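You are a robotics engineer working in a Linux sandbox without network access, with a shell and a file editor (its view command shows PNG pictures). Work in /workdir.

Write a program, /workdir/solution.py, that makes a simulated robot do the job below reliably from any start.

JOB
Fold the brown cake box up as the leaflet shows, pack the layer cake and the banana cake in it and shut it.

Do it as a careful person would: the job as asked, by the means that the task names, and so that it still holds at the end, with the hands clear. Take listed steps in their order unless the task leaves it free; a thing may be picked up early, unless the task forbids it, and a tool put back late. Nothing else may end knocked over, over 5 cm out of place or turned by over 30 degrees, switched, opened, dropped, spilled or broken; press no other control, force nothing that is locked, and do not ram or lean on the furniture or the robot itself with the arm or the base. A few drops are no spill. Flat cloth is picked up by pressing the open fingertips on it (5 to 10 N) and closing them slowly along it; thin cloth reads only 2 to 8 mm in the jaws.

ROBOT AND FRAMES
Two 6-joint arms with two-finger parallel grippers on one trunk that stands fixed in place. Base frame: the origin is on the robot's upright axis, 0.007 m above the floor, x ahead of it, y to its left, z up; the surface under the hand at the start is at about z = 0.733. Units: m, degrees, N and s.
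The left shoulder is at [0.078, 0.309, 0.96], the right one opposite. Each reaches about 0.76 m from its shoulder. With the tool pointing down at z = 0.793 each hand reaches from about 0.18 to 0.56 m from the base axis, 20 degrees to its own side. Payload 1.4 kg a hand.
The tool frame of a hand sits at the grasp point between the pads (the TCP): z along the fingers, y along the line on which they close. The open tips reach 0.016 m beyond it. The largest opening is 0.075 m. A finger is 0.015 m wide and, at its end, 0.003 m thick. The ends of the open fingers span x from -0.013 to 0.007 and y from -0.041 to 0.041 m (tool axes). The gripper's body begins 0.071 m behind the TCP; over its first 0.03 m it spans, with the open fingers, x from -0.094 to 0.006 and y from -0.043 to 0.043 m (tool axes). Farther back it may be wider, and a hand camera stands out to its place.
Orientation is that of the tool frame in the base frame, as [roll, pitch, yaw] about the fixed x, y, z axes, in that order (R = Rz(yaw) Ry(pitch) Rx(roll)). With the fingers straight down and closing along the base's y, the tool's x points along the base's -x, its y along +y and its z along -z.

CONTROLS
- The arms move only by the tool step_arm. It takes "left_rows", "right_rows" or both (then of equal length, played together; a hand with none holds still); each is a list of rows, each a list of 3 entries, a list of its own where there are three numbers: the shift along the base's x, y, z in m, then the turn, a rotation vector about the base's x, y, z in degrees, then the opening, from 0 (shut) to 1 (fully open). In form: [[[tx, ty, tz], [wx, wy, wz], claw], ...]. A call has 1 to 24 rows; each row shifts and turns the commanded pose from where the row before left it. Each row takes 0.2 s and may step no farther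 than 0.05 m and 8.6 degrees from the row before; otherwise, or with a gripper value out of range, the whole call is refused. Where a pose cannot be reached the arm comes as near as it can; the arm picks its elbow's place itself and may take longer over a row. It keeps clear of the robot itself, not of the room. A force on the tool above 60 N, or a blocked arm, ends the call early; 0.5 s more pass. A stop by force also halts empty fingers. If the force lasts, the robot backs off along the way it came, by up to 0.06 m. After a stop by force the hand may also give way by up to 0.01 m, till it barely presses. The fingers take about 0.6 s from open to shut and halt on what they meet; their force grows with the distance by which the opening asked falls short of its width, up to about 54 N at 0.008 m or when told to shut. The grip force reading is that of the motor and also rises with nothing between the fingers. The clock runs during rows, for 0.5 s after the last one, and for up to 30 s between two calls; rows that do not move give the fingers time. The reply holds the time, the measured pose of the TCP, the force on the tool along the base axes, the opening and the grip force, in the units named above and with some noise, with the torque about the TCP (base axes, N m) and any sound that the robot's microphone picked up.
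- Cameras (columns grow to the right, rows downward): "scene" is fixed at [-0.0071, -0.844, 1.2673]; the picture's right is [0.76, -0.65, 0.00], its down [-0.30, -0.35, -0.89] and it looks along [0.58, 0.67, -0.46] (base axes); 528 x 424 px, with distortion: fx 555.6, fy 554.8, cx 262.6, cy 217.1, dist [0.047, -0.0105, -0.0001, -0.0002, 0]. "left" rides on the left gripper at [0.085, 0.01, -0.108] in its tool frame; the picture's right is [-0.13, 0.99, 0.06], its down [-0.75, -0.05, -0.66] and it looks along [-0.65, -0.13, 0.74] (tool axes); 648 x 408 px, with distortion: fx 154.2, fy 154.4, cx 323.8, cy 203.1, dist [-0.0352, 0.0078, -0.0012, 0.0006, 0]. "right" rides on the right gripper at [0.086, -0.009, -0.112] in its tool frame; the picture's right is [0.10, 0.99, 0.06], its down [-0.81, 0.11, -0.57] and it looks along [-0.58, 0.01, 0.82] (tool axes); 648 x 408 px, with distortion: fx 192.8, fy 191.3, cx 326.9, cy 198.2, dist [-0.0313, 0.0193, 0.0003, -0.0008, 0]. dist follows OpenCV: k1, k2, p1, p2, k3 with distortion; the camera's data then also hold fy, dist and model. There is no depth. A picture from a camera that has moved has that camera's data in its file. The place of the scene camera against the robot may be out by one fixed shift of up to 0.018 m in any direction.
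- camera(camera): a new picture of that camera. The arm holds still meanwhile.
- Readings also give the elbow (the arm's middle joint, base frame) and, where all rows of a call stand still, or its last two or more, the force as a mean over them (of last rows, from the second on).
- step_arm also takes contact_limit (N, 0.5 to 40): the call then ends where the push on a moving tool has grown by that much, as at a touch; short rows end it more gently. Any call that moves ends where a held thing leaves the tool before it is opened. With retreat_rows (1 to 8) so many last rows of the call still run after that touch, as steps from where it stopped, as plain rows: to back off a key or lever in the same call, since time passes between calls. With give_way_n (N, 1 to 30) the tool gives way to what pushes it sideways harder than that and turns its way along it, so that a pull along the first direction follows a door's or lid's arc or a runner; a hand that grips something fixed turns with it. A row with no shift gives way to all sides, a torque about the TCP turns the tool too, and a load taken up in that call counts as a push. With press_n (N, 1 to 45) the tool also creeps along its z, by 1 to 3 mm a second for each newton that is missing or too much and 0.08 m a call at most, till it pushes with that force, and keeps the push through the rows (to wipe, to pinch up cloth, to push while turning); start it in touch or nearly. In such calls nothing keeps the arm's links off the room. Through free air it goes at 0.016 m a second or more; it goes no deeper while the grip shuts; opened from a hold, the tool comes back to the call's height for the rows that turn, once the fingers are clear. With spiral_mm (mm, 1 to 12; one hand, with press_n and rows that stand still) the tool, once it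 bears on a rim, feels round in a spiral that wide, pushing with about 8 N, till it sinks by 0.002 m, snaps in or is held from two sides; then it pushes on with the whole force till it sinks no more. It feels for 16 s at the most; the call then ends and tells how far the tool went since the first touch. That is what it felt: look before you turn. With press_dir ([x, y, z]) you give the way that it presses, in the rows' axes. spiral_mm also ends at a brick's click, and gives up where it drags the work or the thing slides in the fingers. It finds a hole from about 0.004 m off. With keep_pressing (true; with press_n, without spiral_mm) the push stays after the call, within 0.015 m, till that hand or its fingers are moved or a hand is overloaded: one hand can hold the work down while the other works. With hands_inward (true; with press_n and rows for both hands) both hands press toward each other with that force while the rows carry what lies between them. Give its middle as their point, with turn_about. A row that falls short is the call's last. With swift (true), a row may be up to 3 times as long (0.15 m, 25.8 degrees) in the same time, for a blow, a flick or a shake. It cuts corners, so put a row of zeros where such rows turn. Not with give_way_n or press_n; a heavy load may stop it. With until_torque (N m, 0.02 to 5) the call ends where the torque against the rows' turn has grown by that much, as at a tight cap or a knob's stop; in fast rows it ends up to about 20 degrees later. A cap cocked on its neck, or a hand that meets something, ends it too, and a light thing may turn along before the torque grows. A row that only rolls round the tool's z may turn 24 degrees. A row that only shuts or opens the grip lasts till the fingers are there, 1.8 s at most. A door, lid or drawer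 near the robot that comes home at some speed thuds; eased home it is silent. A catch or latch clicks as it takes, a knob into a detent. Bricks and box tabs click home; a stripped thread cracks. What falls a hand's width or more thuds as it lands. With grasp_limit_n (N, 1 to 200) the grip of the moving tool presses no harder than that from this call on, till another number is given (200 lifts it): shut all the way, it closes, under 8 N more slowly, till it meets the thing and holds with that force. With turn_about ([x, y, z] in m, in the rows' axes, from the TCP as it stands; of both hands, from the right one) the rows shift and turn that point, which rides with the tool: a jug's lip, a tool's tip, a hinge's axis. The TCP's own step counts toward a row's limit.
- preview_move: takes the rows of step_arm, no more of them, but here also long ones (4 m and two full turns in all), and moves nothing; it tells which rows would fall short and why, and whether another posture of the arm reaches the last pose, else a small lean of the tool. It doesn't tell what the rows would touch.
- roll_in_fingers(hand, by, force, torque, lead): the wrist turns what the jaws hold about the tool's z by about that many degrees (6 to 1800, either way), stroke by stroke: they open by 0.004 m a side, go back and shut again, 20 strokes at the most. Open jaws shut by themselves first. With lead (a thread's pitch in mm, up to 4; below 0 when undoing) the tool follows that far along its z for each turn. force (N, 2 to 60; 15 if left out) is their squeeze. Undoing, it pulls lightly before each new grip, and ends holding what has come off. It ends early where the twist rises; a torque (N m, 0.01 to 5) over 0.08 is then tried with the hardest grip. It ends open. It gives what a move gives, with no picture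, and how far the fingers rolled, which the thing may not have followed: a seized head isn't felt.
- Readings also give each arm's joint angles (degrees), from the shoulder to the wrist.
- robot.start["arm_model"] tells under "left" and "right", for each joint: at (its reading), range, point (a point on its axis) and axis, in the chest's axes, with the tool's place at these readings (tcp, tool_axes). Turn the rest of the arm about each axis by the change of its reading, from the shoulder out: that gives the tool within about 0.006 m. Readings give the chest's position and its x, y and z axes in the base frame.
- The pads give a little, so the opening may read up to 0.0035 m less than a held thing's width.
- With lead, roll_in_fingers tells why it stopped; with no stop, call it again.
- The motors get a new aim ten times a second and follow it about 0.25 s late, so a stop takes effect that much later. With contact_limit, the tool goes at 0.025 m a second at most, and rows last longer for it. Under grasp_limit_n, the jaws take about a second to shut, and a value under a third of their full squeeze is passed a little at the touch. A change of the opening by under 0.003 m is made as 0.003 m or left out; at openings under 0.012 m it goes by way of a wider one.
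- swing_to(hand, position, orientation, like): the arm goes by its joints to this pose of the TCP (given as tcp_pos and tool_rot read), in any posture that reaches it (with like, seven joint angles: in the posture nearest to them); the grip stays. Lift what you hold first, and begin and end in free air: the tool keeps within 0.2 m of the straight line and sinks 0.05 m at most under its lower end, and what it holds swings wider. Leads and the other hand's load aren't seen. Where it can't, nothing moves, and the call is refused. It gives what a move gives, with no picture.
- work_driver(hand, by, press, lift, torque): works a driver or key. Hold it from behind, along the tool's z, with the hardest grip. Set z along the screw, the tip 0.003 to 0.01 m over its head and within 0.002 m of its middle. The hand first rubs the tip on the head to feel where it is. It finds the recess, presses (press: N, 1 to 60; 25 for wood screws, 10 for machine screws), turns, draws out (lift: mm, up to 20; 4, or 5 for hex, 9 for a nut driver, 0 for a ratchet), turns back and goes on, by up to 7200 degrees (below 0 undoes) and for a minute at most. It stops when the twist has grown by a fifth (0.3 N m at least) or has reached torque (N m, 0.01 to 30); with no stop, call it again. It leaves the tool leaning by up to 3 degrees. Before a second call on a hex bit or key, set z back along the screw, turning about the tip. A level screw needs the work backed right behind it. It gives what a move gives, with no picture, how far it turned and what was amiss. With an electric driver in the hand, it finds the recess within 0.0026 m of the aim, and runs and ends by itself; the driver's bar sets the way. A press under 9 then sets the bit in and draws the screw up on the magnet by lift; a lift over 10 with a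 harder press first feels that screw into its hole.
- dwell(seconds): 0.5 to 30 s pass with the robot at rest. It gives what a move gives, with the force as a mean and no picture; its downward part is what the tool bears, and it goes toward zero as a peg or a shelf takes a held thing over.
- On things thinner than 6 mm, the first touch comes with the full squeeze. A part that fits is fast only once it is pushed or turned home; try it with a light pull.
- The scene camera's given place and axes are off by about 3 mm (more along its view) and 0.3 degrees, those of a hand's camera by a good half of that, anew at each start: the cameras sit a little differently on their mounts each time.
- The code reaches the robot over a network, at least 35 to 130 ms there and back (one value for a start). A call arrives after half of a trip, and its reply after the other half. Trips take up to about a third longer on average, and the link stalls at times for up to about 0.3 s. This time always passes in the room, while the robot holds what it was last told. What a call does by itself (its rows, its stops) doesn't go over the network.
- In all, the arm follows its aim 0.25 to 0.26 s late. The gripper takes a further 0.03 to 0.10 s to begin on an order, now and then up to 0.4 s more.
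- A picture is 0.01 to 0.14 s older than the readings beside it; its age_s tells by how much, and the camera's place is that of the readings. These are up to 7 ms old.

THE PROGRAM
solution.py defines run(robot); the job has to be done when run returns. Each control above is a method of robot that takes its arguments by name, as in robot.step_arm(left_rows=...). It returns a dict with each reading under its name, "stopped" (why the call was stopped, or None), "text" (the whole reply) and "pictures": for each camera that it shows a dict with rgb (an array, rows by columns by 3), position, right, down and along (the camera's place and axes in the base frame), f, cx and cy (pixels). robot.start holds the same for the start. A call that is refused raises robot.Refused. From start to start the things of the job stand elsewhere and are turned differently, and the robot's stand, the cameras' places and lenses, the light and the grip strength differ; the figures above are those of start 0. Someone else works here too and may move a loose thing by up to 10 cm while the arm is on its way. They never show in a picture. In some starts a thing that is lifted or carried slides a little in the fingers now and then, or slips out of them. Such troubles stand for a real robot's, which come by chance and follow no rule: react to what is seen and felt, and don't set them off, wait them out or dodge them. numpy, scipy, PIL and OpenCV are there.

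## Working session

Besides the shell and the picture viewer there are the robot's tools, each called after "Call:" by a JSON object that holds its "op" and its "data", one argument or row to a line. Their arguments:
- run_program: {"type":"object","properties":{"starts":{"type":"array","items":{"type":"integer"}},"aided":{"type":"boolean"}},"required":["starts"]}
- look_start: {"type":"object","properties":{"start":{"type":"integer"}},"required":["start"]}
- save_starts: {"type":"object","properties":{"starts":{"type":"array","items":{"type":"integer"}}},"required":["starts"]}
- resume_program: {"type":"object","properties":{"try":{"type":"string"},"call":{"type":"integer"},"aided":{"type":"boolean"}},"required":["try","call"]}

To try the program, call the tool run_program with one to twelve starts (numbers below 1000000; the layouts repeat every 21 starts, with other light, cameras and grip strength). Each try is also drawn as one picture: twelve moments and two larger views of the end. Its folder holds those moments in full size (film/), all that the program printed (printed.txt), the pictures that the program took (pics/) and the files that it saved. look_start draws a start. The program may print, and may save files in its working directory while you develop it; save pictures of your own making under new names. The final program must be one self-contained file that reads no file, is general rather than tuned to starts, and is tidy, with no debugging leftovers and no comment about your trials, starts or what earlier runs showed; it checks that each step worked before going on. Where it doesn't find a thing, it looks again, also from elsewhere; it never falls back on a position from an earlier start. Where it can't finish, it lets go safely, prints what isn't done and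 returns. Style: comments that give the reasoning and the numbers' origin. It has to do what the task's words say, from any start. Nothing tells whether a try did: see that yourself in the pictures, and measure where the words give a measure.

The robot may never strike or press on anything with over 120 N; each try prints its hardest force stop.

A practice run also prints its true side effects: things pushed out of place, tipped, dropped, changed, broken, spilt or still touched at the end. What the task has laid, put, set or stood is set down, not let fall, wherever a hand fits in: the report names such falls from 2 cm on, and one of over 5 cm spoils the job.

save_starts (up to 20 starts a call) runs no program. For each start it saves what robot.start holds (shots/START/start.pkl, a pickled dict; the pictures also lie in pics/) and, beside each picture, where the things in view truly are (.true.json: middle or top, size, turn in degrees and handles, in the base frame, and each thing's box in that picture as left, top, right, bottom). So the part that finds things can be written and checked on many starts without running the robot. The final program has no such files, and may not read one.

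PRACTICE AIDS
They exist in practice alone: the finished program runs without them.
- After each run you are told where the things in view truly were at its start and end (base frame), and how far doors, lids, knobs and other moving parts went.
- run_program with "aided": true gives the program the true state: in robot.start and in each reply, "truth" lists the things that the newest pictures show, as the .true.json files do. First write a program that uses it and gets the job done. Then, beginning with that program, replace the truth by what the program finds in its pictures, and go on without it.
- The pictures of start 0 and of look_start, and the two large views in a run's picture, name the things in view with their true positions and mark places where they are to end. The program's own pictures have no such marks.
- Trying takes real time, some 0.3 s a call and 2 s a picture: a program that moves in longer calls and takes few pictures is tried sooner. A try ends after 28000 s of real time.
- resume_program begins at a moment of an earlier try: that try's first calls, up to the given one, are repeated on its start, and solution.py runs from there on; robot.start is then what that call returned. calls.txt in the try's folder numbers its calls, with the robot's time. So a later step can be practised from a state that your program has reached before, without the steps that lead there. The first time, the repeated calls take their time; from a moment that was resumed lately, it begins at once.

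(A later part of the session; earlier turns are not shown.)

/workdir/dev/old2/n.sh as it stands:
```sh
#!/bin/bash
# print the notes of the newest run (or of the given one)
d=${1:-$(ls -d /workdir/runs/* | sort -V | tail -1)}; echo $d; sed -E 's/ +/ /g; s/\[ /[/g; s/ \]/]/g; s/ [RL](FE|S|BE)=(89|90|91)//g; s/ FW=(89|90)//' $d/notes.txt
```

```bash
cd /workdir && cat src/f_fold.py
```

```text
# ---------------------------------------------------------------- folding

# Fingers that point down reach about 480 from their arm's foot, less than the blank spans. So the box is slid between
# spots: out where a near crease is well on the table, in for the far ones, and midway between the arms for the front.
NEAR_SPOT, FAR_SPOT, FRONT_SPOT, LID_SPOT = (450, -170), (405, -150), (410, -20), (458, 0)


def find_box(rig):
    views = [View(name, rig.reply["pictures"][name], rig.reply) for name in ("scene", "right", "left")]
    for y in (-250, -120, -380, None):
        if belief := find_blank(views):
            rig.belief = belief
            return calibrate(rig)
        if y is None:
            raise Failed("the flat box is not to be seen")
        for hand in rig.hands:
            point = np.array([400, y + 350 * (hand is rig.left), 0.0])
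            hand.overlook(point, hand.facing(point), 200)
        views = [rig.view(name) for name in ("scene", "right", "left")]


def calibrate(rig):
    """Each hand pictures the blank in postures that move every joint, until its errors are pinned down."""
    postures = [(0, -10, 0, 150, 60), (75, -5, 25, 90, 40), (50, -25, -25, 120, 50), (0, -30, 0, 110, 20),
                (-75, -5, -25, 90, 40), (-50, -25, 25, 80, 80), (0, 15, 0, 80, 100)]
    for hand in rig.hands:
        hand.goal = hand.tool
    rig.right.rest()
    for hand in rig.hands:
        fits = 0
        for yaw, pitch, roll, height, back in postures:
            point = rig.belief.place[:3] + (0, 90 * SIDE[hand.name], height)
            R = rot(EZ, bearing(*(point - foot(hand.name))[:2]))
            poses = [pose(R @ rot(EY, pitch) @ rot(EX, roll) @ rot(EZ, yaw) @ DOWN, point - d * R[:, 0]) for d in range(back, 400, 10)]
            hand.move(next((T for T in poses if hand.room(T) > 10), max(poses, key=hand.room)), speed=200)
            view = rig.view(hand.name)
            for belief in (rig.belief, rig.belief.jostled(50)):
                fit, (share,) = belief.fitted([view], WIDE)
                if share > FITS:
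                    rig.belief, fits = fit, fits + 1
                    break
        hand.rest()
        if fits < 4:
            raise Failed(f"the {hand.name} hand's camera does not show the box clearly")
    rig.belief.freeze()


class Crease:
    """A hand at a crease that lies on the table, with its jaws closing across it.

    Places are `out` from the crease and `z` above it; `tilt` leans the fingertips outward. The inner finger stands on
    the fixed side and pins the blank, while the outer finger works the panel.
    """

    def __init__(self, hand, name, along, length):
        self.hand, self.rig, self.name, self.length = hand, hand.rig, name, length
        _, at, axis, _ = PANELS[name]
        self.frame = pose(np.column_stack([np.cross(EZ, axis), -axis, EZ]), at + np.abs(axis) * along)
        self.way = hand.way_round(lambda way: [self.pose(tilt, 0, 0, TIP, way) for tilt in (0, 28)])
        self.span = min(JAWS, length + 22)

    def pose(self, tilt, out, z, at=TIP, way=None):
        R = aim((sind(tilt), 0, -cosd(tilt)), (way or self.way) * EX)
        return self.rig.belief.box @ self.frame @ placed(R, np.array([out, 0, z]), at)

    def inner(self, tilt, out, z, gap):
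        return self.pose(tilt, out, z, fingertip(-self.way, gap))

    def outer(self, tilt, out, z, gap, up=0):
        return self.pose(tilt, out, z, fingertip(self.way, gap, up))

    def look(self, out):
        """Low angles show best from beyond the panel's edge, upright ones from inside. The camera is 85 beside the tool."""
        T = self.pose(0, out, 0) @ shift(-45, 0, 0)
        return self.rig.look(self.hand, *apply(inv(self.rig.belief.box), T[:3, 3])[:2], T[:3, :3])

    def straddle(self):
        """Brings the outer finger down beside the panel's edge. The tilt is the card's thickness over the open jaws."""
        self.hand.travel(self.outer(-2.3, self.length + 4, 6, self.span), self.span)
        self.hand.settle()

    def stroke(self, seconds):
        """Lifts a flat panel, which has nothing to grip: the outer finger takes its edge by friction and rocks up."""
        hand, length, span = self.hand, self.length, self.span
        self.straddle()
        hand.contact = fingertip(-self.way, span - 25)
        hand.move(self.outer(-2.3, length + 4, 0, span), push=[NONE, -25 * EZ])
        hand.contact = fingertip(-self.way, span - 7)
        hand.move(self.inner(-2.3, length + 7 - span, 3, span - 6), 0, grasp_limit_n=10)
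        gap = max(hand.width, length)
        hand.move([self.inner(tilt, length - gap, 3, gap) for tilt in np.linspace(5, 28, 5)])
        self.rig.dwell(seconds)
        # The jaws open before the push ends, or the panel would spring the blank away.
        hand.gap = width = max(hand.width, 40)
        out = length - gap
        hand.move([self.inner(28, out, 3, width), self.inner(28, out, 3, width + 5), self.inner(28, out + 4, 5, JAWS), self.inner(28, out + 10, 45, JAWS)],
                  [width + 3, width + 6, JAWS, JAWS], [-20 * EZ, -12 * EZ, NONE, NONE], grasp_limit_n=200)

    def stand_up(self, angle):
        """Levers a lifted panel upright between the closing jaws and bends it on to about 115 degrees."""
        hand, length = self.hand, self.length
        self.straddle()
        hand.move(self.outer(0, length * cosd(angle) + 1, 3, length + 6), length + 6, -6 * EZ)
        up = length * sind(angle) - 3  # where the edge meets the outer finger, and stays
        angles = np.linspace(angle, 90, 12)
        gaps = list((up * cosd(angles) + CARD) / sind(angles))
        hand.move([self.outer(0, length * cosd(a) + CARD / 2 * sind(a), length * sind(a), gap, up) for a, gap in zip(angles, gaps)],
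                  gaps, [(a / 20 - 7) * EZ for a in angles], speed=60)
        hand.move(gap=0)
        out, _, z = apply(inv(self.rig.belief.box @ self.frame) @ hand.tool, TIP)
        arc = [self.pose(tilt, out - z * sind(tilt), z * cosd(tilt)) for tilt in np.linspace(0, 28, 4)]
        hand.move(arc)
        self.rig.dwell(3)
        hand.move(arc[0])
        hand.move(self.inner(0, out, z, 40), 40, NONE)

    def press_over(self, angle, force):
        """Folds a standing panel far over and holds it there: card springs back to about 0.6 of the angle held."""
        hand, pin, lever = self.hand, 43, 21  # the inner finger stands just clear of the panel's edge

        def pinned(tilt, gap):
            return self.inner(tilt, -pin, 3, gap), gap

        def folded(a):
            reach = pin + lever * cosd(a) + CARD / 2 * sind(a), lever * sind(a) - CARD / 2 * (1 + cosd(a))
            return pinned(bearing(*reach), np.hypot(*reach))

        hand.travel(self.inner(0, -pin, 8, JAWS), JAWS)
        hand.settle()
        hand.contact = fingertip(-self.way, 50)
        hand.move(*pinned(0, JAWS), push=[NONE, -22 * EZ])
        hand.move(*map(list, zip(*[pinned(0, gap) for gap in (68, 61, 54, 47)])))
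        hand.contact = fingertip(-self.way, 30)
        path = [pinned(tilt, pin * cosd(tilt) + 2) for tilt in (7, 14, 21)] + [folded(a) for a in np.linspace(120, angle, 5)]
        hand.move(*map(list, zip(*path[:-1])))
        hand.contact = TIP
        hand.move(*path[-1], -force * EZ)
        self.rig.dwell(8)
        hand.move(*map(list, zip(*path[::-1], pinned(0, 60))), -22 * EZ)
        hand.move(push=NONE)


def fold_up(rig, name, along, length, least, force=25):
    """Folds a flat panel till it rests at `least` degrees or more, choosing each move by the angle that it has."""
    crease, held = Crease(rig.right, name, along, length), 160
    for _ in tries(12, f"the {name} does not stay up"):
        angle = crease.look(100 if rig.belief.folds[name] < 45 else -80)[name]
        if angle >= least:
            return
        with attempt(rig.right):
            if angle < 19:
                rig.belief.expect(name, angle + 10, 10)
                crease.stroke(1)
            elif angle < 48:
                rig.belief.expect(name, 60, 20)
                crease.stand_up(angle)
            else:
                held = min(170, held + (1.6 * (least + 3 - angle) if angle > 75 else 0))
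                rig.belief.expect(name, 88, 12)
                crease.press_over(held, force)
        for ear in (child for child in CREASES if PANELS[child][0] == name):
            rig.belief.expect(ear, None, 8)  # the table bends the ears back while their side rises


def slide_box(rig, spot):
    """Slides the box square to the robot onto a spot, by its upright near side."""
    hand, target = rig.right, lying(*spot, rig.belief.place[2], 0)
    for _ in tries(5, "the box does not slide into reach"):
        start = rig.belief.box
        if norm(rig.belief.place[:2] - spot) < 12 and abs(rig.belief.place[3]) < 4:
            return

        def grip(way):
            return placed(aim(-EZ, way * EX), np.array([-HALF_U, -20, 14]))

        G = grip(hand.way_round(lambda way: [start @ grip(way), target @ grip(way)]))
        with attempt(hand):
            hand.travel(start @ G, JAWS)
            hand.move(gap=0)
            hand.move([blend(start, target, t) @ shift(0, 0, 3) @ G for t in (0.25, 0.5, 0.75, 1)], speed=80)
            hand.move(push=hand.needed(4))
            hand.move(gap=60, push=NONE)
            rig.belief.place[[0, 1, 3]] = *spot, 0
        rig.look(hand, 0, -40)


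def hold(hand, u, v, force):
    """Pins the blank with shut fingers that lean away from the other hand."""
    side = SIDE[hand.name]
    hand.travel(hand.rig.at((0.2, -0.7 * side, -1), side * EX, (u, v, 20)), 0)
    hand.move(shift(0, 0, -15) @ hand.goal, push=[NONE, -force * EZ])


def fold_ear(hand, name):
    """Grips an ear from above and swings it far enough in to spring back square."""
    rig, su, sv = hand.rig, 1 if "far" in name else -1, 1 if "front" in name else -1
    held = 149 if "front" in name else 154  # a front ear past square would be in the inner wall's way

    def grip(angle, way):
        along = np.array([-su * sind(angle), sv * cosd(angle), 0])
        return rig.at(-EZ, way * np.cross(along, EZ), (su * HALF_U, sv * EAR_V, 32) + 47 * along)

    for _ in tries(3, f"the {name} cannot be gripped"):
        rig.belief.expect(name, None, 10)
        start = rig.look(hand, 30 * su, 130 * sv)[name] + 15
        way = hand.way_round(lambda way: [grip(angle, way) for angle in (start, 80, held)])
        with attempt(hand):
            hand.travel(grip(start, way), 65)
            hand.move(gap=0)
            if not 1 < hand.width < 7:
                raise Upset
            hand.move([grip(angle, way) for angle in np.linspace(start, held, 18)], push=-3 * EZ)
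            rig.dwell(6)
            hand.move([grip(angle, way) for angle in np.linspace(held, 90, 8)], push=NONE)
            hand.move(gap=25)
            return rig.belief.expect(name, 90, 2)


def fold_sides(rig):
    fold_up(rig, "near side", 0, 53.4, 48)
    slide_box(rig, NEAR_SPOT)
    fold_up(rig, "near side", 0, 53.4, 85, force=38)
    slide_box(rig, FAR_SPOT)
    fold_up(rig, "far side", 0, 53.4, 85, force=38)


def fold_ears(rig):
    rig.right.rest()
    hold(rig.left, 0, 175, 15)
    for name in ("far back ear", "near back ear"):
        fold_ear(rig.right, name)
    rig.right.rest()
    make_room(rig)
    slide_box(rig, FRONT_SPOT)
    hold(rig.right, 0, -200, 15)
    for name in ("far front ear", "near front ear"):
        fold_ear(rig.left, name)


class Front:
    """The left hand at the front wall. `curl` is the sum of the two creases of the narrow top."""

    def __init__(self, rig):
        self.rig, self.hand = rig, rig.left
        self.top = Crease(rig.left, "top", -10, 58.7)  # the edge between the two tabs

    def pose(self, tilt, v, z, finger):
        return self.rig.at((0, -sind(tilt), -cosd(tilt)), self.top.way * EY, (-5, v, z), finger)

    @staticmethod
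    def inner_wall(front, curl, r):
        """The v and z of a point on the inner wall's outer face, r from its crease."""
        return outside("inner", 0, INNER_V + r, front=front, top=curl / 2, inner=curl / 2)[1:]

    def swing_up(self, curl):
        """Slips the fingers under the lifted inner wall and pushes it up; the front wall follows till it meets the ears."""
        hand = self.hand
        hand.travel(self.pose(58, 212, 30, TIP), 0)
        hand.move(self.pose(58, 202, 4, TIP))
        hand.settle()
        hand.move([self.pose(58, v, 1, TIP) for v in (198, 183)], push=-1.5 * EZ, speed=50)
        for front, r, tilt, gap in ((5, 40, 56, 0), (12, 37, 52, 0), (20, 35, 48, 0), (30, 33, 42, 0), (40, 32, 36, 0), (50, 32, 32, 40),
                                    (60, 32, 32, 75), (70, 32, 32, 75), (80, 32, 32, 75), (88, 32, 32, 75), (90, 32, 32, 75)):
            push, hand.contact = hand.needed(14), fingertip(-self.top.way, gap)
            hand.move(self.pose(tilt, *self.inner_wall(front, curl + (85 - curl) * front / 90, r), hand.contact), gap, push, speed=60)

    def push_up(self):
        """Pushes a front wall that has sprung half open back against the ears, with the outer finger."""
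        finger = fingertip(self.top.way, JAWS)
        self.hand.travel(self.pose(45, 150, 24, finger), JAWS, 120)
        self.hand.contact = finger
        for v in (120, 100, 88, 83):
            self.hand.move(self.pose(45, v, 24, finger), push=self.hand.needed(14), speed=60)

    def roll_in(self, curl):
        """The outer finger backs the front wall while the inner one rolls the inner wall down and squeezes its tabs home."""
        hand, back = self.hand, HALF_V + CARD / 2
        for angle, r in ((90, 33), (105, 35), (120, 38), (135, 42), (145, 46), (152, 47), (152, 47)):
            v, z = self.inner_wall(90, max(angle, min(curl, 152)), r)
            reach = back - v, max(0, z - 28)
            push, hand.contact = hand.needed(14), fingertip(self.top.way, np.hypot(*reach))
            hand.move(self.pose(bearing(*reach), back, min(z, 28), hand.contact), np.hypot(*reach), push, speed=40)
        # The tabs rub along the base, so the squeeze has to act at the very bottom, and a push down then seats them.
        hand.move(self.pose(0, back, 6, fingertip(self.top.way, 26)), 27, hand.needed(14))
        hand.move(self.pose(0, back, 6, fingertip(self.top.way, 14)), 0)
        self.rig.dwell(3)
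        hand.move(push=-35 * EZ, grasp_limit_n=20)
        hand.move(push=NONE)
        hand.move(gap=40, grasp_limit_n=200)


def fold_front(rig):
    work = Front(rig)
    rig.left.rest()
    for _ in tries(10, "the front wall does not lock"):
        folds = work.top.look(90 if rig.belief.folds["front"] < 20 else 0)
        curl = folds["top"] + folds["inner"]
        if folds["front"] > 80 and curl > 160 and "click" in rig.heard:
            break
        rig.heard = ""
        with attempt(rig.left, rig.right):
            if not rig.right.push.any() or norm(apply(inv(rig.belief.box) @ rig.right.tool, TIP)) > 50:
                hold(rig.right, 0, -20, 22)
            if folds["front"] < 20 and curl < 10:
                rig.belief.expect("top", folds["top"] + 4, 6)
                work.top.stroke(4)
                continue
            for name, sigma in (("front", 20), ("top", 12), ("inner", 20)):
                rig.belief.expect(name, 90, sigma)
            work.swing_up(curl) if folds["front"] < 20 else work.push_up()
            rig.right.move(push=-10 * EZ)
            work.roll_in(curl)
    rig.left.rest()


def fold_wings_and_flap(rig):
    # The wings must lean in a little to pass inside the sides. The flap is left short of square: its spring against
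    # the front wall is all that keeps the lid shut.
    fold_up(rig, "far wing", -228, 45.2, 92)
    slide_box(rig, LID_SPOT)
    fold_up(rig, "near wing", -228, 45.2, 92)
    fold_up(rig, "flap", 0, 45.8, 48)
```

```bash
cd /workdir && cat src/g_cakes.py src/h_lid.py src/i_run.py
```

```text
# ---------------------------------------------------------------- handling the cakes

def cake_grips(pitches, rolls=(0,), skews=(0,), offsets=(0,)):
    """Grips across a cake's width, in its frame, the plainest first. Leaning along the cake costs nothing but room;
    leaning across it (roll) holds only while the upper fingertip still meets its side, which is up to 20 degrees."""
    grips = []
    for pitch, roll, skew, offset, turn in itertools.product(pitches, rolls, skews, offsets, (0, 180)):
        G = placed(rot(EZ, turn + skew) @ rot(EX, roll) @ rot(EY, -pitch) @ DOWN, np.array([offset, 0, 11]))
        lowest = apply(G, np.vstack(hand_shapes(62) + [CAMERA_LUMP]))[:, 2].min()
        grips.append((abs(pitch - 3) + 4 * abs(roll) + 3 * abs(skew) + abs(offset), shift(0, 0, max(0, 6 - lowest)) @ G))
    return [G for _, G in sorted(grips, key=lambda grip: grip[0])]


PLAIN_GRIPS = cake_grips(range(-10, 36, 5))  # with these the gripper's body clears the box's walls
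FAR_GRIPS = cake_grips(range(-20, 51, 10), range(-20, 21, 10), (-12, 0, 12), (-30, 0, 30))


def first_grip(hand, grips, *frames, margin=2):
    """The first of the grips that the hand can make at all of these places of a cake, and just above them."""
    return next((G for G in grips if all(room(solve(hand.name, F @ G)) > -9 and hand.room(F @ G, shift(0, 0, 40) @ F @ G) > margin
                                         for F in frames)), None)


def distance_between(a, b):
    return norm(a[:, None] - b).min()


def in_the_way(cake):
    """Whether it lies where the box is to go, or the left hand, which lies almost flat 345 before the box's middle."""
    rim = cake.rim()[:, :2]
    return (rim < np.add(FRONT_SPOT, (115, 345))).all(1).any() or (rim < np.add(LID_SPOT, (120, 110))).all(1).any()


def survey(rig, names):
    """Finds these cakes on the table, looking from more places as needed. Gives the pictures."""
    views = []
    for i, point in enumerate(np.array([(520, 280, 0), (500, 90, 0), (400, -50, 0), (440, 430, 0), (400, 150, 0)], float)):
        rig.left.overlook(point, rig.left.facing(point), 170)
        views.append(rig.view("left"))
        if i > 0:
            found = {name: find_cake(rig.belief, views[-3:], name) for name in names}
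            if all(found.values()):
                rig.cakes.update(found)
                return views
    raise Failed("the " + " and the ".join(name for name in names if not found[name]) + " cannot be found")


def bare_table(rig, views, cake):
    """The grid's cells that some picture shows as even grey, and those that this cake will leave free."""
    bare = np.zeros(GRID.shape[:2], bool)
    for view in views:
        light = np.log(view.rgb.sum(-1) + 24)
        uneven = cv2.morphologyEx(light, cv2.MORPH_GRADIENT, np.ones((3, 3))) > 0.12
        free = np.float32((norm(view.hue) < 0.12) & ~uneven) + cake.patch(view, inv(rig.belief.camera(view)), 25)
        bare |= np.multiply(*from_above(rig.belief, view, free, cake.numbers[2])) > 0.5
    return bare


def parking(rig, cake, bare):
    """A grip and a place for the cake: out of the way, on bare table, and easy to take it from."""
    hand, z, percent = rig.left, cake.numbers[2], cake.numbers[4]
    frames = rig.belief.frames(rig.belief.x)
    others = np.vstack([other.rim(0) for other in rig.cakes.values() if other.name != cake.name]
                       + [apply(frames[name], RIMS[name]) for name in PANELS])
    spots = []
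    for x, y, turn in itertools.product(range(580, 641, 10), range(100, 321, 15), (0, -20, 20)):
        spot = Cake(cake.name, x, y, z, bearing(*(x, y) - foot(hand.name)[:2]) + turn, percent + 12)
        if not in_the_way(spot) and (gap := distance_between(spot.rim(0), others)) > 25:
            cells = np.int32(np.round((np.vstack([spot.rim(0, m) for m in range(-20, 16, 5)])[:, :2] - GRID[0, 0, :2]) / CELL))
            # Low y keeps off the table's end, and leaves room beside it for the other cake.
            spots.append((3000 * (1 - bare[tuple(cells.T)].mean()) + 2 * x + y + abs(turn) - 3 * min(gap, 45), spot.frame))
    spots = [F for _, F in sorted(spots, key=lambda spot: spot[0]) if first_grip(hand, PLAIN_GRIPS[-6:-2], F, margin=5) is not None]
    grips = [G for G in FAR_GRIPS if first_grip(hand, [G], cake.frame, margin=0) is not None][:20]
    for F, turn in itertools.product(spots, (0, 180)):
        if (G := first_grip(hand, grips, F @ pose(rot(EZ, turn)))) is not None:
            return G, F @ pose(rot(EZ, turn))
    return None, None


def carry_cake(rig, cake, grip, target, height):
    """Takes a cake and sets it down on a target. It goes low but for the last stretch, so that a slip does no harm."""
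    hand, opening = rig.left, min(JAWS, cake.size[1] + 20)
    hand.travel(shift(0, 0, 36) @ cake.frame @ grip, JAWS)
    seen, quality = fit_cake(rig.belief, [rig.view(hand.name)], cake, (4, 4, 0, 3, 0), not in_box(rig, cake))
    if quality < 0.5 or norm((seen.numbers - cake.numbers)[[0, 1, 3]]) > 15:
        raise Upset
    hand.move(shift(0, 0, 36) @ seen.frame @ grip, opening)
    hand.settle(2)
    hand.move(seen.frame @ grip, speed=60)
    hand.move(gap=0, grasp_limit_n=3)  # the touch passes the limit a little, and cake dents at 7 N
    rig.dwell(0.5)
    if not -8 < hand.width - cake.size[1] < 12:
        raise Upset
    hand.move(shift(0, 0, 12) @ hand.goal, speed=60)
    hand.travel(shift(0, 0, height) @ target @ grip, height=height + 8)
    hand.settle(2)
    if hand.width < cake.size[1] - 10:
        raise Upset
    hand.move(shift(0, 0, -4) @ target @ grip, speed=50)  # 4 too deep is a push of under 2 N
    hand.move(gap=hand.width + 12, grasp_limit_n=200)
    hand.move(shift(0, 0, 60) @ hand.goal, speed=80)
    rig.cakes[cake.name] = Cake(cake.name, *target[:3, 3], bearing(*target[:2, 0]), cake.numbers[4])


def put_aside(rig, cake, views):
    """Gives whether there was a place for the cake and a way to get it there."""
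    grip, target = parking(rig, cake, bare_table(rig, views, cake))
    if grip is None:
        return False
    way = np.linspace(cake.frame[:3, 3], target[:3, 3], 20)
    free = all(distance_between(way, other.rim(0)) > 80 for other in rig.cakes.values() if other.name != cake.name)
    with attempt(rig.left):
        carry_cake(rig, cake, grip, target, 12 if free else 44)
    return True


def make_room(rig):
    """Moves the cakes that lie in the way of the folding, or too far off for a plain grip."""
    for _ in tries(7, "the cakes do not stay out of the way"):
        views = survey(rig, CAKES)
        due = [cake for cake in rig.cakes.values() if in_the_way(cake) or first_grip(rig.left, PLAIN_GRIPS, cake.frame) is None]
        if not due:
            return rig.left.rest()
        # The farther one goes first, as it takes up the spare room. If there is none, the other cake has to move over.
        order = sorted(rig.cakes.values(), key=lambda cake: (cake not in due, -cake.numbers[0]))
        if not any(put_aside(rig, cake, views) for cake in order):
            raise Failed("the cakes cannot be put out of the way")


def in_box(rig, cake):
    return (np.abs(apply(inv(rig.belief.box), cake.frame[:3, 3])[:2]) < (HALF_U, HALF_V)).all()


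def pack(rig, name, v):
    """Lays a cake across the box at v, and sees that it lies clear of where the wings and the flap go in."""
    hand = rig.left
    for _ in tries(6, f"the {name} does not get into the box"):
        rig.look(hand, 0, 30)
        target = rig.belief.box @ shift(0, v, CARD / 2)
        meant = Cake(name, *target[:3, 3], rig.belief.place[3], rig.cakes[name].numbers[4])
        cake, quality = fit_cake(rig.belief, rig.views[:1], meant, (10, 10, 0, 8, 0), False)
        if quality > 0.4 and in_box(rig, cake):
            if (np.abs(apply(inv(target), cake.rim())[:, :2]) < (78, 34)).all():
                rig.cakes[name] = cake
                return
        else:
            views, cake = survey(rig, [name]), rig.cakes[name]
        plans = ((G, T) for G in PLAIN_GRIPS for T in (target, target @ pose(rot(EZ, 180))) if first_grip(hand, [G], cake.frame, T) is not None)
        if plan := next(plans, None):
            with attempt(hand):
                carry_cake(rig, cake, *plan, 12 if in_box(rig, cake) else 70)
        elif in_box(rig, cake) or not put_aside(rig, cake, views):
            raise Failed(f"the {name} is out of reach")


# ---------------------------------------------------------------- the lid

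def hold_front(rig):
    """The left hand holds the front wall lightly, or the box would tip or slide when its lid is pushed."""
    def grip(way):
        return rig.at((0.35, 0, -1), way * EY, (-25, 78, 32))

    way = rig.left.way_round(lambda way: [grip(way)])
    rig.left.travel(grip(way), 30)
    rig.left.settle(2)
    rig.left.move(gap=7)
    return way


def from_behind(rig, tilt, point):
    """The right hand's pose with its shut fingers on a point, leaning back by `tilt`."""
    return rig.at((0.3, sind(tilt), -cosd(tilt)), EY, point)


def on_lid(rig, back, lid, r, gap=0):
    """The right hand's pose on the lid's outer face, r from its hinge."""
    return from_behind(rig, np.interp(back, (60, 90), (58, 50)), outside("lid", -10, LID_V - r, 1.5 + gap, back=back, lid=lid))


def push_lid(rig, stations):
    """Leads the lid through stations of (back wall's angle, lid's angle, fingertip's distance from the hinge)."""
    for a, b in zip(stations, stations[1:]):
        rig.right.move([on_lid(rig, *between) for between in np.linspace(a, b, 3)[1:]], push=rig.right.needed(6), speed=100)
        if norm(rig.right.miss) > 25:
            raise Upset


def lift_by_flap(rig, flap):
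    """Lifts the lid by its flap as far as the two arms leave room; it springs back to a gap that takes a finger."""
    hand = rig.right

    def grip(way, back, lid, flap):
        frame = rig.belief.box @ panel_frames(dict(back=back, lid=lid, flap=flap))["flap"]
        return frame @ placed(aim((0.35, 1, 0), way * EZ), np.array([0, FLAP_V - 22, 0]))

    stations = [(0, 0, flap), (0, 0, 100), (7, 5, 100), (12, 10, 100), (18, 17, 100), (25, 21, 100)]
    way = hand.way_round(lambda way: [grip(way, *station) for station in stations])
    hand.travel(grip(way, *stations[0]), 40)
    hand.move(gap=0)
    hand.move([grip(way, *station) for station in stations], speed=100)
    rig.dwell(4)
    hand.move(grip(way, 12, 5, 75))
    hand.move(gap=50)
    hand.move(hand.goal @ shift(0, 0, -30))


# The back wall and the lid give alike at first; then the wall stands against the ears and the lid alone turns.
RISING = [(14, 11, 135), (25, 18, 135), (42, 15, 135), (60, 12, 135), (80, 12, 135), (90, 20, 135)]


def stand_back_wall(rig, back, lid):
    """Gets the right hand's fingers under the lid and pushes it up till the back wall stands."""
    hand = rig.right
    if back + lid < 20:
        hand.travel(from_behind(rig, 58, (-10, FLAP_V - 48, 25)), 0, 120)
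        hand.move(from_behind(rig, 58, (-10, FLAP_V - 23, 6)))
        hand.settle(2)
        hand.move(from_behind(rig, 58, (-10, FLAP_V + 15, 6)), speed=80)
    else:
        hand.travel(shift(*-70 * rig.belief.box[:3, 1]) @ on_lid(rig, back, lid, 135), 0, 240)
        hand.move(on_lid(rig, back, lid, 135, 2), speed=100)
    push_lid(rig, [(back, lid, 135)] + [station for station in RISING[:-1] if station[0] > back + 5] + [(90, max(lid, 20), 135)])
    rig.dwell(4)


def raise_lid(rig):
    for _ in tries(5, "the lid does not come up"):
        folds = rig.belief.folds
        if folds["back"] > 30:
            return
        with attempt(rig.right, rig.left):
            if rig.left.gap > 10:
                hold_front(rig)
            if outside("lid", 0, FLAP_V, **folds)[2] < 12:
                rig.belief.expect("back", 6, 5)
                rig.belief.expect("flap", None, 5)
                lift_by_flap(rig, folds["flap"])
                rig.look(rig.right, 0, -280)
                continue
            rig.belief.expect("back", 50, 20)
            rig.belief.expect("lid", 4, 5)
            stand_back_wall(rig, folds["back"], folds["lid"])
            rig.right.move([on_lid(rig, back, 5, 135) for back in (75, 60, 45)], push=NONE, speed=100)
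            rig.right.move(shift(*-90 * rig.belief.box[:3, 1]) @ rig.right.goal)
            rig.left.move(gap=30)
        rig.look(rig.left, 0, 40)


def tuck_flap(rig, way, flap):
    """The left hand forks over the lid's corner, bends the flap in past square and leads it down behind the front wall."""
    left, right = rig.hands

    def fork(lid, flap, back_off=0):
        a, b = outside("lid", 10, FLAP_V + 42, 5, back=90, lid=lid), outside("flap", 10, FLAP_V - 30, back=90, lid=lid, flap=flap)
        return rig.at(np.cross(unit(b - a), EX) + 0.2 * EX, way * (b - a), (a + b) / 2) @ shift(0, 0, -back_off), norm(b - a)

    left.move(before_front(rig, way, 140, 50))
    left.move(before_front(rig, way, 140, 130))
    left.move(*fork(58, flap, 25))
    left.settle(3)
    left.move(fork(58, flap)[0], speed=50)
    # The left hand now pushes the box backward, so the right one leaves the lid and backs the box instead.
    right.move([on_lid(rig, 90, 60, 70, 30), on_lid(rig, 90, 60, -20, 35), from_behind(rig, 50, (10, -110, 40))], push=NONE)
    right.move(from_behind(rig, 50, (10, -84, 40)), speed=50)
    for station in ((57, 80), (56, 95), (55, 110), (55, 118), (55, 118), (62, 116), (68, 114), (73, 112), (77, 108), (80, 104)):
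        T, gap = fork(*station)
        right.move(push=right.needed(8))
        left.contact = fingertip(way, gap)
        left.move(T, gap, left.needed(8), speed=50)
    right.move(push=NONE)
    left.move(fork(79, 100, 30)[0], JAWS, NONE, speed=50)


def before_front(rig, way, v, z):
    return rig.at((0.2, -1, -0.7), way * EY, (-10, v, z))


def press_home(rig, way):
    def on_top(lid, gap=0):
        return rig.at((0.2, -sind(20), -cosd(20)), way * EY, outside("lid", 0, FLAP_V + 30, gap, back=90, lid=lid))

    hand = rig.left
    hand.contact = TIP
    hand.move(on_top(78, 55), 0)
    hand.move(on_top(78))
    for lid in (86, 90, 90, 91):
        hand.move(on_top(lid), push=hand.needed(6), speed=50)
    rig.dwell(6)
    hand.move(on_top(90, 110), push=NONE)


def shut(rig):
    left, right = rig.hands
    for _ in tries(4, "the lid does not stay shut"):
        folds = rig.look(left, 0, 40 if rig.belief.folds["lid"] < 30 else 170)
        if folds["back"] + folds["lid"] > 176:
            return
        for name, sigma in (("back", 8), ("lid", 20), ("flap", 20)):
            rig.belief.expect(name, 90, sigma)
        with attempt(left, right):
            if folds["lid"] < 30:
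                way = hold_front(rig)
                stand_back_wall(rig, folds["back"], folds["lid"])
                left.move(gap=30)
                left.move(shift(0, 0, 35) @ left.goal)
                left.move([shift(*50 * rig.belief.box[:3, 1]) @ left.goal, before_front(rig, way, 120, 45)])
            else:
                left.travel(before_front(rig, way, 150, 45), 30)
            left.move(before_front(rig, way, 85, 42), speed=60)
            if folds["lid"] >= 30:
                stand_back_wall(rig, folds["back"], folds["lid"])
            push_lid(rig, [(90, max(folds["lid"], lid), r) for lid, r in ((20, 135), (33, 110), (48, 85), (60, 85))])
            tuck_flap(rig, way, folds["flap"])
            press_home(rig, way)
            right.move(from_behind(rig, 50, (10, -200, 60)))


# ---------------------------------------------------------------- the job

# The folds follow the leaflet's order. The cakes lie side by side with a finger's room between them and the walls.
STEPS = [
    ("find the box", find_box),
    ("make room for folding", make_room),
    ("fold up the sides", fold_sides),
    ("fold in the ears", fold_ears),
    ("roll and lock the front wall", fold_front),
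    ("fold the wings and the flap", fold_wings_and_flap),
    ("raise the back wall and the lid", raise_lid),
    ("pack the layer cake", lambda rig: pack(rig, "layer cake", -36)),
    ("pack the banana cake", lambda rig: pack(rig, "banana cake", 24)),
    ("shut the box", shut),
]


def run(robot):
    rig, left_to_do = Rig(robot), list(STEPS)
    try:
        while left_to_do:
            left_to_do[0][1](rig)
            left_to_do.pop(0)
        print("The box is folded, packed and shut.")
    except (Failed, robot.Refused) as why:
        print(f"Stopped, because {why}. Not done:", ", ".join(name for name, _ in left_to_do))
        for hand in rig.hands:
            with suppress(Failed, robot.Refused):
                hand.let_go()
    for hand in rig.hands:
        with suppress(Failed, robot.Refused):
            hand.rest(240 if left_to_do else CLEAR)
```

```bash
cd /workdir && cat dev/harness.py dev/b.sh dev/n.sh dev/ck.py dev/ld.py dev/ed.py; ls dev runs | head -120
```

```text
import pickle, traceback, time, sys, base64, zlib
TK = {'near side':'right side','far side':'left side','near front ear':'right front ear','far front ear':'left front ear','near back ear':'right back ear','far back ear':'left back ear',
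      'front':'front wall','top':'wall top','inner':'inner wall','back':'back wall','lid':'lid','near wing':'right lid wing','far wing':'left lid wing','flap':'lid flap'}
SH = {k: ''.join(w[0] for w in k.split()) if ' ' in k else k[:2].upper() for k in TK}
class Rec:
    def __init__(self, robot):
        self.r = robot; self.start = robot.start; self.Refused = robot.Refused
        self.log = [('start', {}, robot.start)]; self.th = {}; self.see(robot.start)
    def see(self, out):
        self.now = {x['name'].replace('brown cake box ', ''): x for x in out.get('truth', [])}; self.th.update(self.now)
    def __getattr__(self, name):
        def f(**kw):
            out = getattr(self.r, name)(**kw); self.see(out)
            small = dict(out, pictures={k: dict(p, rgb=cv2.imencode('.png', np.asarray(p['rgb']))[1]) for k, p in out.get('pictures', {}).items()})
            self.log.append((name, kw, small))
            for l in out['text'].split('\n'):
                if name != 'camera' and not l.startswith(('left_', 'right_', 'chest', 'time_s', 'stops so')) and 'joints allow' not in l:
                    OUT.append('LEFT' if 'left the tool' in l else '{%d %s}' % (call(), re.sub(r'approached as far as the arm can|\(the readings.*|\(1 is at the shoulder\)', '', l)[:150]))
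            return out
        return f
NOTES, OUT, STATES, LOOKS, FIRST, BLOB, REC, RIG, OFF, SHOWN, STEP, LAST, MOCK = [], [], {}, {}, 0, None, None, None, np.zeros(4), {}, 0, 99, False
def call(): return FIRST + len(REC.log) - 1
def f0(a): return ','.join('%.0f' % (x + 0.0) for x in np.round(np.ravel(a)) + 0.0)
def note(*a):
    NOTES.append('[%d] ' % call() + ' '.join(map(str, (*OUT, *a)))); OUT.clear()
def tplace(th):
    b = th['brown cake box']; yaw = (b['yaw'] + 360) % 360 - 180
    return np.r_[np.array(b['centre']) * 1000, yaw]
def tnow(k): return REC.th.get(TK[k], {}).get('now', 0)
def changes():
    o = ['%s=%.0f' % (SH[k], tnow(k)) for k in TK if abs(tnow(k) - SHOWN.get(k, 0)) > 2.5 and not SHOWN.update({k: tnow(k)})]
    b = REC.th.get('brown cake box')
    if b and (abs(tplace(REC.th) - SHOWN.get('box', 0)) > (6, 6, 3, 3)).any(): SHOWN['box'] = tplace(REC.th); o.append('box' + f0(SHOWN['box']) + (' t%d' % b['tilt'] if b['tilt'] else ''))
    for n in CAKES:
        c = REC.th.get(n)
        if c and abs(np.r_[np.array(c['centre']) * 1000, c['tilt']] - SHOWN.get(n, 0)).max() > 4: SHOWN[n] = np.r_[np.array(c['centre']) * 1000, c['tilt']]; o.append(n[:3] + f0(SHOWN[n]))
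    return ' '.join(o)
def save():
    STATES[call()] = pickle.dumps(dict(step=STEP, off=OFF, shown=SHOWN, x=RIG.belief.x, cov=RIG.belief.cov, heard=RIG.heard, cakes={k: c.numbers for k, c in RIG.cakes.items()},
                                       hands=[{k: v for k, v in vars(h).items() if k != 'rig'} for h in RIG.hands]))
def wrap(owner, name, before=None, after=None):
    get, put = (owner.__getitem__, owner.__setitem__) if isinstance(owner, dict) else (lambda n: getattr(owner, n), lambda n, v: setattr(owner, n, v))
    f = get(name)
    def g(*a, **k):
        if before: before(*a, **k)
        try: r = f(*a, **k)
        except Upset as e:
            if not hasattr(e, 'told'): e.told = 1; OUT.append('UPSET(%s %s@%d)' % (e, name, call()))
            raise
        if after: after(r, *a, **k)
        return r
    put(name, g)
def after_track(ok, rig, views):
    e = f0((rig.belief.place - tplace(REC.th) - OFF)[[0, 1, 3]]) if REC.th else f0(rig.belief.place[[0, 1, 3]])
    prior = dict(zip(CREASES, np.sqrt(np.diag(LOOKS[call()][1]))[54:]))
    bad = ['%s~%.0f' % (SH[k], a) for k, a in rig.belief.folds.items() if (abs(a - tnow(k)) > 2.5 or not REC.th) and prior[k] > 2.5]
    OUT.append('<%d %s%s %s>' % (call(), '' if ok else 'FAIL ', f0(100 * np.array(SHARES)), ' '.join([e] + bad)))
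SHARES = []
def before_track(rig, views): SHARES.clear(); LOOKS[call()] = (rig.belief.x.copy(), rig.belief.cov.copy())
def order_check(r, h, T, push):
    q = h.ordered; m = min((q - LOW).min(), (HIGH - q).min()); short = norm(chain(h.name, solve(h.name, inv(RIG.belief.correction(h.name, q)) @ T))[0][:3, 3] - (inv(RIG.belief.correction(h.name, q)) @ T)[:3, 3])
    if m < -2 or short > 2:
        w = [f.name for f in traceback.extract_stack() if f.name not in ('g', 'order_check', 'rows_for', 'play', 'move', 'settle')][-2:]
        k = 'LIMIT(%s J%d' % ('/'.join(w), 1 + np.minimum(q - LOW, HIGH - q).argmin()); v = max(-m, short)
        old = [o for o in OUT if str(o).startswith(k)]
        for o in old: v = max(v, float(o.split()[-1][:-1])); OUT.remove(o)
        OUT.append('%s %.0f)' % (k, v))
def instrument():
    G = globals()
    wrap(Belief, 'fitted', None, lambda r, *a, **k: SHARES.extend(r[1]))
    wrap(Rig, 'track', before_track, after_track); wrap(Rig, 'look', lambda *a, **k: save()); wrap(Hand, 'order', None, order_check); wrap(Hand, 'play')
    wrap(Rig, 'dwell', None, lambda r, rig, s: s > 2 and REC.th and OUT.append('(%s)' % changes()))
    for o, names in ((Crease, 'stroke stand_up press_over'), (Front, 'swing_up push_up roll_in'),
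                     (G, 'hold carry_cake hold_front lift_by_flap stand_back_wall push_lid tuck_flap press_home')):
        for n in names.split(): wrap(o, n, None, lambda r, *a, n=n, **k: OUT.append('%s: %s' % (n, changes())))
    for n in 'fold_up fold_ear slide_box'.split(): wrap(G, n, None, lambda r, *a, n=n, **k: note(changes()))
    def cal(r, rig):
        if REC.th: OFF[:] = rig.belief.place - tplace(REC.th)
        OUT.append('cal %s off %s' % (f0(100 * np.array(SHARES[-14:])), f0(OFF)))
    wrap(G, 'calibrate', lambda rig: SHARES.clear(), cal)
    def cakefit(r, *a, **k):
        if sys._getframe(2).f_code.co_name == '<genexpr>': return
        c, q = r; t = REC.th.get(c.name); OUT.append('<%d %s q%.0f %s>' % (call(), c.name[:3], 100 * q, f0(np.r_[c.numbers[:2] - OFF[:2] - 1000 * np.array(t['centre'][:2]), (c.numbers[3] - t['yaw'] + 90) % 180 - 90]) if t else f0(c.numbers)))
    wrap(G, 'fit_cake', None, cakefit)
    wrap(G, 'find_cake', lambda *a: LOOKS.update({call(): (RIG.belief.x.copy(), RIG.belief.cov.copy())}), lambda r, b, v, n: r is None and OUT.append('<%d no %s>' % (call(), n[:3])))
    def made(r, rig, robot):
        global RIG; RIG = rig
        if BLOB:
            rig.belief = Belief(ST['x'], ST['cov']); rig.heard = ST['heard']; rig.cakes = {k: Cake(k, *c) for k, c in ST['cakes'].items()}
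            for h, v in zip(rig.hands, ST['hands']): vars(h).update(v)
    wrap(Rig, '__init__', None, made)
    def step(i, name, f):
        def g(rig):
            global STEP; STEP = i; save()
            try: f(rig)
            except Failed as e: note('FAILED', e, changes()); raise
            note(changes(), '#%d done' % i)
        return name, g
    STEPS[:] = [step(i, *s) for i, s in enumerate(STEPS) if STEP <= i <= LAST]
real_run = run
def run(robot):
    global REC, ST, STEP
    REC = Rec(robot)
    if BLOB: ST = pickle.loads(zlib.decompress(base64.b64decode(BLOB))); STEP = ST['step']; OFF[:] = ST['off']; SHOWN.update(ST['shown'])
    instrument()
    try: real_run(REC)
    except Exception:
        e = sys.exc_info(); note('EXC', repr(e[1]), ' < '.join('%s:%d' % (f.name, f.lineno) for f in traceback.extract_tb(e[2])[:0:-1] if f.name != 'g')); print(NOTES[-1][-300:])
    finally:
        note('END', changes(), 'cpu %.0f' % time.process_time())
        if not MOCK: pickle.dump([None] * FIRST + REC.log, open('log.pkl', 'wb')); pickle.dump((STATES, LOOKS), open('states.pkl', 'wb'))
        open('notes.txt', 'w').write('\n'.join(NOTES) + '\n')
#!/bin/bash
# b.sh [final | extra files]: builds solution.py, with the development harness unless "final"
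cd /workdir/dev; if [ "$1" = final ]; then cat ../src/[a-y]_*.py; else cat ../src/[a-y]_*.py harness.py $@; fi > ../solution.py; python3 -c "import sys; sys.path.insert(0,'..'); import solution"; date +%T
#!/bin/bash
# n.sh RUN...: the notes of these runs
for r in "$@"; do d=$(ls -d /workdir/runs/$r*); echo "== ${d##*/}"; sed -E 's/ +/ /g' $d/notes.txt; done
"""ck.py RUN CALL [LAST]: writes ckpt.py with the program's last saved state up to that call."""
import sys,glob,pickle,base64,zlib
d=glob.glob('/workdir/runs/%s*'%sys.argv[1])[0]; S=pickle.load(open(d+'/states.pkl','rb'))[0]; c=max(k for k in S if k<=int(sys.argv[2])); print(d,c,'step',pickle.loads(S[c])['step'])
open('/workdir/dev/ckpt.py','w').write('FIRST = %d\nLAST = %s\nBLOB = %r\n'%(c,(sys.argv+['99'])[3],base64.b64encode(zlib.compress(S[c]))))
import glob,pickle,json,sys,time
for f in sorted(glob.glob('/workdir/src/[a-y]_*.py')): exec(compile(open(f).read(),f,'exec'))
np.set_printoptions(precision=1,suppress=True,linewidth=200)
def rundir(run): return sorted(glob.glob('/workdir/runs/%s*'%('' if run=='.' else run)),key=lambda s:int(s.split('/')[-1].split('_')[0]))[-1]
def load(run):
    log=pickle.load(open(rundir(run)+'/log.pkl','rb'))
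    for x in log:
        for p in (x[2].get('pictures',{}).values() if x else []):
            if p['rgb'].ndim<3: p['rgb']=cv2.imdecode(p['rgb'],1)
    return log
def reading(log,i):
    while 'left_tcp_pos' not in log[i][2]: i-=1
    return log[i][2]
def sheet(ims,nc=2,name='/tmp/a.png'):
    H=max(i.shape[0] for i in ims); W=max(i.shape[1] for i in ims); nc=min(nc,len(ims)); out=np.zeros((H*((len(ims)+nc-1)//nc),W*nc,3),np.uint8)
    for k,i in enumerate(ims): out[k//nc*H:k//nc*H+i.shape[0],k%nc*W:k%nc*W+i.shape[1]]=i
    cv2.imwrite(name,out)
from common import truth,start,boxframe
import common
TK = {'near side':'right side','far side':'left side','near front ear':'right front ear','far front ear':'left front ear','near back ear':'right back ear','far back ear':'left back ear',
      'front':'front wall','top':'wall top','inner':'inner wall','back':'back wall','lid':'lid','near wing':'right lid wing','far wing':'left lid wing','flap':'lid flap'}
def tplace(th):
    b = th['brown cake box']; yaw = (b['yaw'] + 360) % 360 - 180
    pts = [(np.array(th[k]['pivot']) - b['centre'], a) for k, a in (('left side', 0), ('front wall', 90), ('right side', 180), ('back wall', 270)) if k in th]
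    d = [((bearing(p[0], p[1]) - a - yaw + 180) % 360 - 180) for p, a in pts]
    return np.r_[np.array(b['centre']) * 1000, yaw + np.clip(np.sum(d) / (len(d) + 1),-.5,.5)]
def overlay(b,v,label=''):
    im=np.clip(v.rgb[...,::-1]*(0.55+0.45*v.clear[...,None]),0,255).astype(np.uint8).copy(); T=inv(b.camera(v)); fr=b.frames(b.x)
    for n in PANELS: cv2.polylines(im,[np.int32(16*v.project(apply(T@fr[n],RIMS[n])))],True,(255,120,0),1,cv2.LINE_AA,4)
    for p in b.outline(v,T,fr)[2]: cv2.circle(im,tuple(np.int32(16*p)),16,(0,255,0),-1,cv2.LINE_AA,4)
    if v.name!='scene': im=im[::-1,::-1].copy()
    cv2.putText(im,label,(4,16),0,0.55,(0,255,255),2); return im
def sub(f,*pairs):
    import glob
    p=glob.glob('/workdir/src/%s_*.py'%f)[0] if len(f)==1 else f; s=open(p).read()
    for a,b in zip(pairs[::2],pairs[1::2]):
        assert s.count(a)==1,(s.count(a),a); s=s.replace(a,b)
    open(p,'w').write(s)
def span(f,a,b,new):
    import glob
    p=glob.glob('/workdir/src/%s_*.py'%f)[0]; s=open(p).read(); assert s.count(a)==1,a; i=s.index(a); j=s.index(b,i+1) if b else len(s)
    open(p,'w').write(s[:i]+new+s[j:])
dev:
b.sh
ck.py
ckpt.py
common.py
ed.py
harness.py
ld.py
lg.py
mock.py
mont.py
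n.sh
old
old2
pic.py
t_cake.py
t_col.py
t_find.py
t_grasp.py
t_shape.py
t_top.py
t_track.py
tab.py
top.py

runs:
003_start0
004_start0
005_start4
006_start4
007_start4
008_start4
009_start4
010_start4
011_start4
012_start4
013_start4
014_start4
015_start4
016_start4
017_start4
018_start4
019_start4
020_start5
021_start5
022_start5
023_start5
024_start5
025_start5
026_start5
027_start5
028_start5
029_start5
030_start5
031_start5
032_start5
033_start5
034_start5
035_start5
036_start5
037_start5
038_start5
039_start5
040_start5
041_start5
042_start5
043_start0
043_start5
043_start7
```

```bash
cd /workdir && dev/n.sh 043_start5 043_start0 043_start7
```

```text
== 043_start5
[33] cal 96,99,95,96,95,97,84,99,96,98,99,99,94,99 off -10,4,3,1 box488,-129,746,-6 lay450,303,759,0 ban654,120,759,0 #0 done
[82] <43 ban q91 11,-1,0> LIMIT(put_aside/carry_cake J3 3) carry_cake: ban607,202,759,0 <66 lay q75 2,-4,0> carry_cake: lay605,306,759,0 #1 done
[132] <85 100,99 1,2,0> stroke: ns=16 <99 99,98 2,1,0> stroke: ns=26 <115 98,98 1,1,-1 ns~29> LEFT (ns=114) stand_up: ns=64 <132 94,95 0,-2,0> 
[142] <142 93,91 1,-2,0> box462,-170,746,0
[161] <145 95,91 0,0,0> (ns=145 nfe=-24 nbe=-24) press_over: ns=86 nfe=-10 nbe=-10 <161 98,95 1,0,0 nbe~1> 
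[171] <171 96,85 -1,-1,-1> box415,-156,746,0
[235] <174 92,83 -1,-3,-1> stroke: fs=18 <190 95,85 0,-3,-1> stroke: fs=28 <202 95,90 0,-1,-1> (fs=115) stand_up: fs=64 <219 88,86 -1,0,0> (fs=151 ffe=-37 fbe=-37) press_over: fs=89 ffe=-18 fbe=-18 <235 88,80 -1,-1,0 ffe~-13> 
[235] #2 done
[250] hold: <242 100,81 0,1,0> (fbe=154) fbe=90
[262] <254 89,83 -1,-1,0> (ns=90 nbe=153) ns=86 nbe=90
[281] <281 86,91 0,-2,-1> box421,-24,746,0
[295] hold: <287 87,96 2,-1,-1> (ffe=148) ffe=87
[307] <299 88,96 0,-1,0> (ns=91 nfe=148) ns=87 nfe=88
[307] #3 done
[556] <312 88,85 1,-2,0> hold: (ffe=94 TO=18 IN=18) stroke: ffe=87 TO=4 IN=4 <330 88,82 1,-1,0 TO~9> (ffe=100 TO=21 IN=24) stroke: ffe=87 TO=7 IN=9 <343 92,81 1,-1,0 TO~15> swing_up: nfe=92 ffe=91 FR=91 TO=57 IN=24 LEFT LEFT (ns=90 nfe=90 TO=70 IN=110) roll_in: TO=78 IN=101 <382 81,91 5,-3,-1 TO~83 IN~105> push_up: {391 heard: click, click} (TO=81) roll_in: IN=98 <407 62,90,80 4,-5,-1 FR~72 TO~89 IN~90> push_up: () roll_in: <433 84,91 3,-3,-1 TO~85 IN~103> push_up: () roll_in: <459 81,91 4,-2,0 IN~104> push_up: () roll_in: <484 78,92 2,-2,0 TO~85 IN~103> push_up: () roll_in: <510 64,91 4,-1,0 FR~93 TO~90 IN~90> push_up: () roll_in: <535 83,90 4,-2,0 TO~87 IN~101> push_up: () roll_in: FAILED the front wall does not lock 
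[566] LIMIT(rest/travel J4 14) END cpu 20
== 043_start0
[33] cal 78,94,91,90,69,88,85,94,90,90,96,99,90,93 off -1,-2,3,-1 box466,-208,734,12 lay714,145,750,0 ban474,204,750,0 #0 done
[111] <37 no lay> <42 lay q73 12,-14,-2> UPSET( carry_cake@42) <54 lay q-49 31,73,-62> UPSET( carry_cake@54) <66 lay q8 70,64,-18> UPSET( carry_cake@66) <77 lay q15 34,20,-44> UPSET( carry_cake@77) <88 lay q39 23,-6,-11> UPSET( carry_cake@88) <97 lay q29 30,3,-31> UPSET( carry_cake@97) <103 no lay> <109 lay q19 14,-31,-6> UPSET( carry_cake@109) {110 left hand out of reach, : row 1 (row 1: the arm is stretched; short by 0.008 m and 1.0 degrees)} FAILED the cakes do not stay out of the way 
[122] LIMIT(rest/travel J3 16) END cpu 24
== 043_start7
[33] cal 96,92,92,99,99,96,92,97,97,99,96,99,86,95 off -8,2,2,0 box389,-125,747,-1 lay504,298,761,0 ban524,162,761,0 #0 done
[83] <41 ban q92 0,1,0> carry_cake: ban604,204,761,0 <65 lay q95 1,-1,0> carry_cake: lay602,309,761,0 #1 done
[129] {84 right hand out of reach, : row 14 (row 14: the arm would meet the robot's body; short by 0.009 m and 1.0 degrees)} <86 96,94 2,1,0> stroke: ns=16 <100 98,93 2,1,0> stroke: ns=27 <113 91,90 2,2,0> (ns=115 box405,-126,747,-2) stand_up: ns=65 <129 96,94 0,-1,0> 
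[139] <139 95,86 1,0,0> box459,-171,748,0
[158] <142 94,88 1,1,0> (ns=153 nfe=-49 nbe=-49) press_over: ns=91 nfe=-28 nbe=-28 <158 98,96 1,1,0 nbe~3> 
[169] <169 91,88 -2,-1,0 nbe~2> box412,-154,748,0
[226] <172 95,89 0,-1,0 nbe~2> stroke: fs=17 <186 96,88 1,-1,0 nbe~3> stroke: fs=27 <197 95,91 -1,-1,0 fbe~-3> (fs=114) stand_up: fs=64 <210 96,87 0,0,0 ffe~-2 fbe~-3> (fs=150 ffe=-34 fbe=-34) press_over: fs=89 ffe=-16 fbe=-16 <226 94,87 -1,0,0> 
[226] #2 done
[243] hold: <233 91,88 0,1,0> (fbe=154) fbe=90
[268] <247 90,87 0,-1,0 nbe~4> <255 89,85 0,0,0 nbe~4> <263 87,86 -1,0,0 nbe~4> FAILED the near back ear cannot be gripped 
[279] END cpu 14
```

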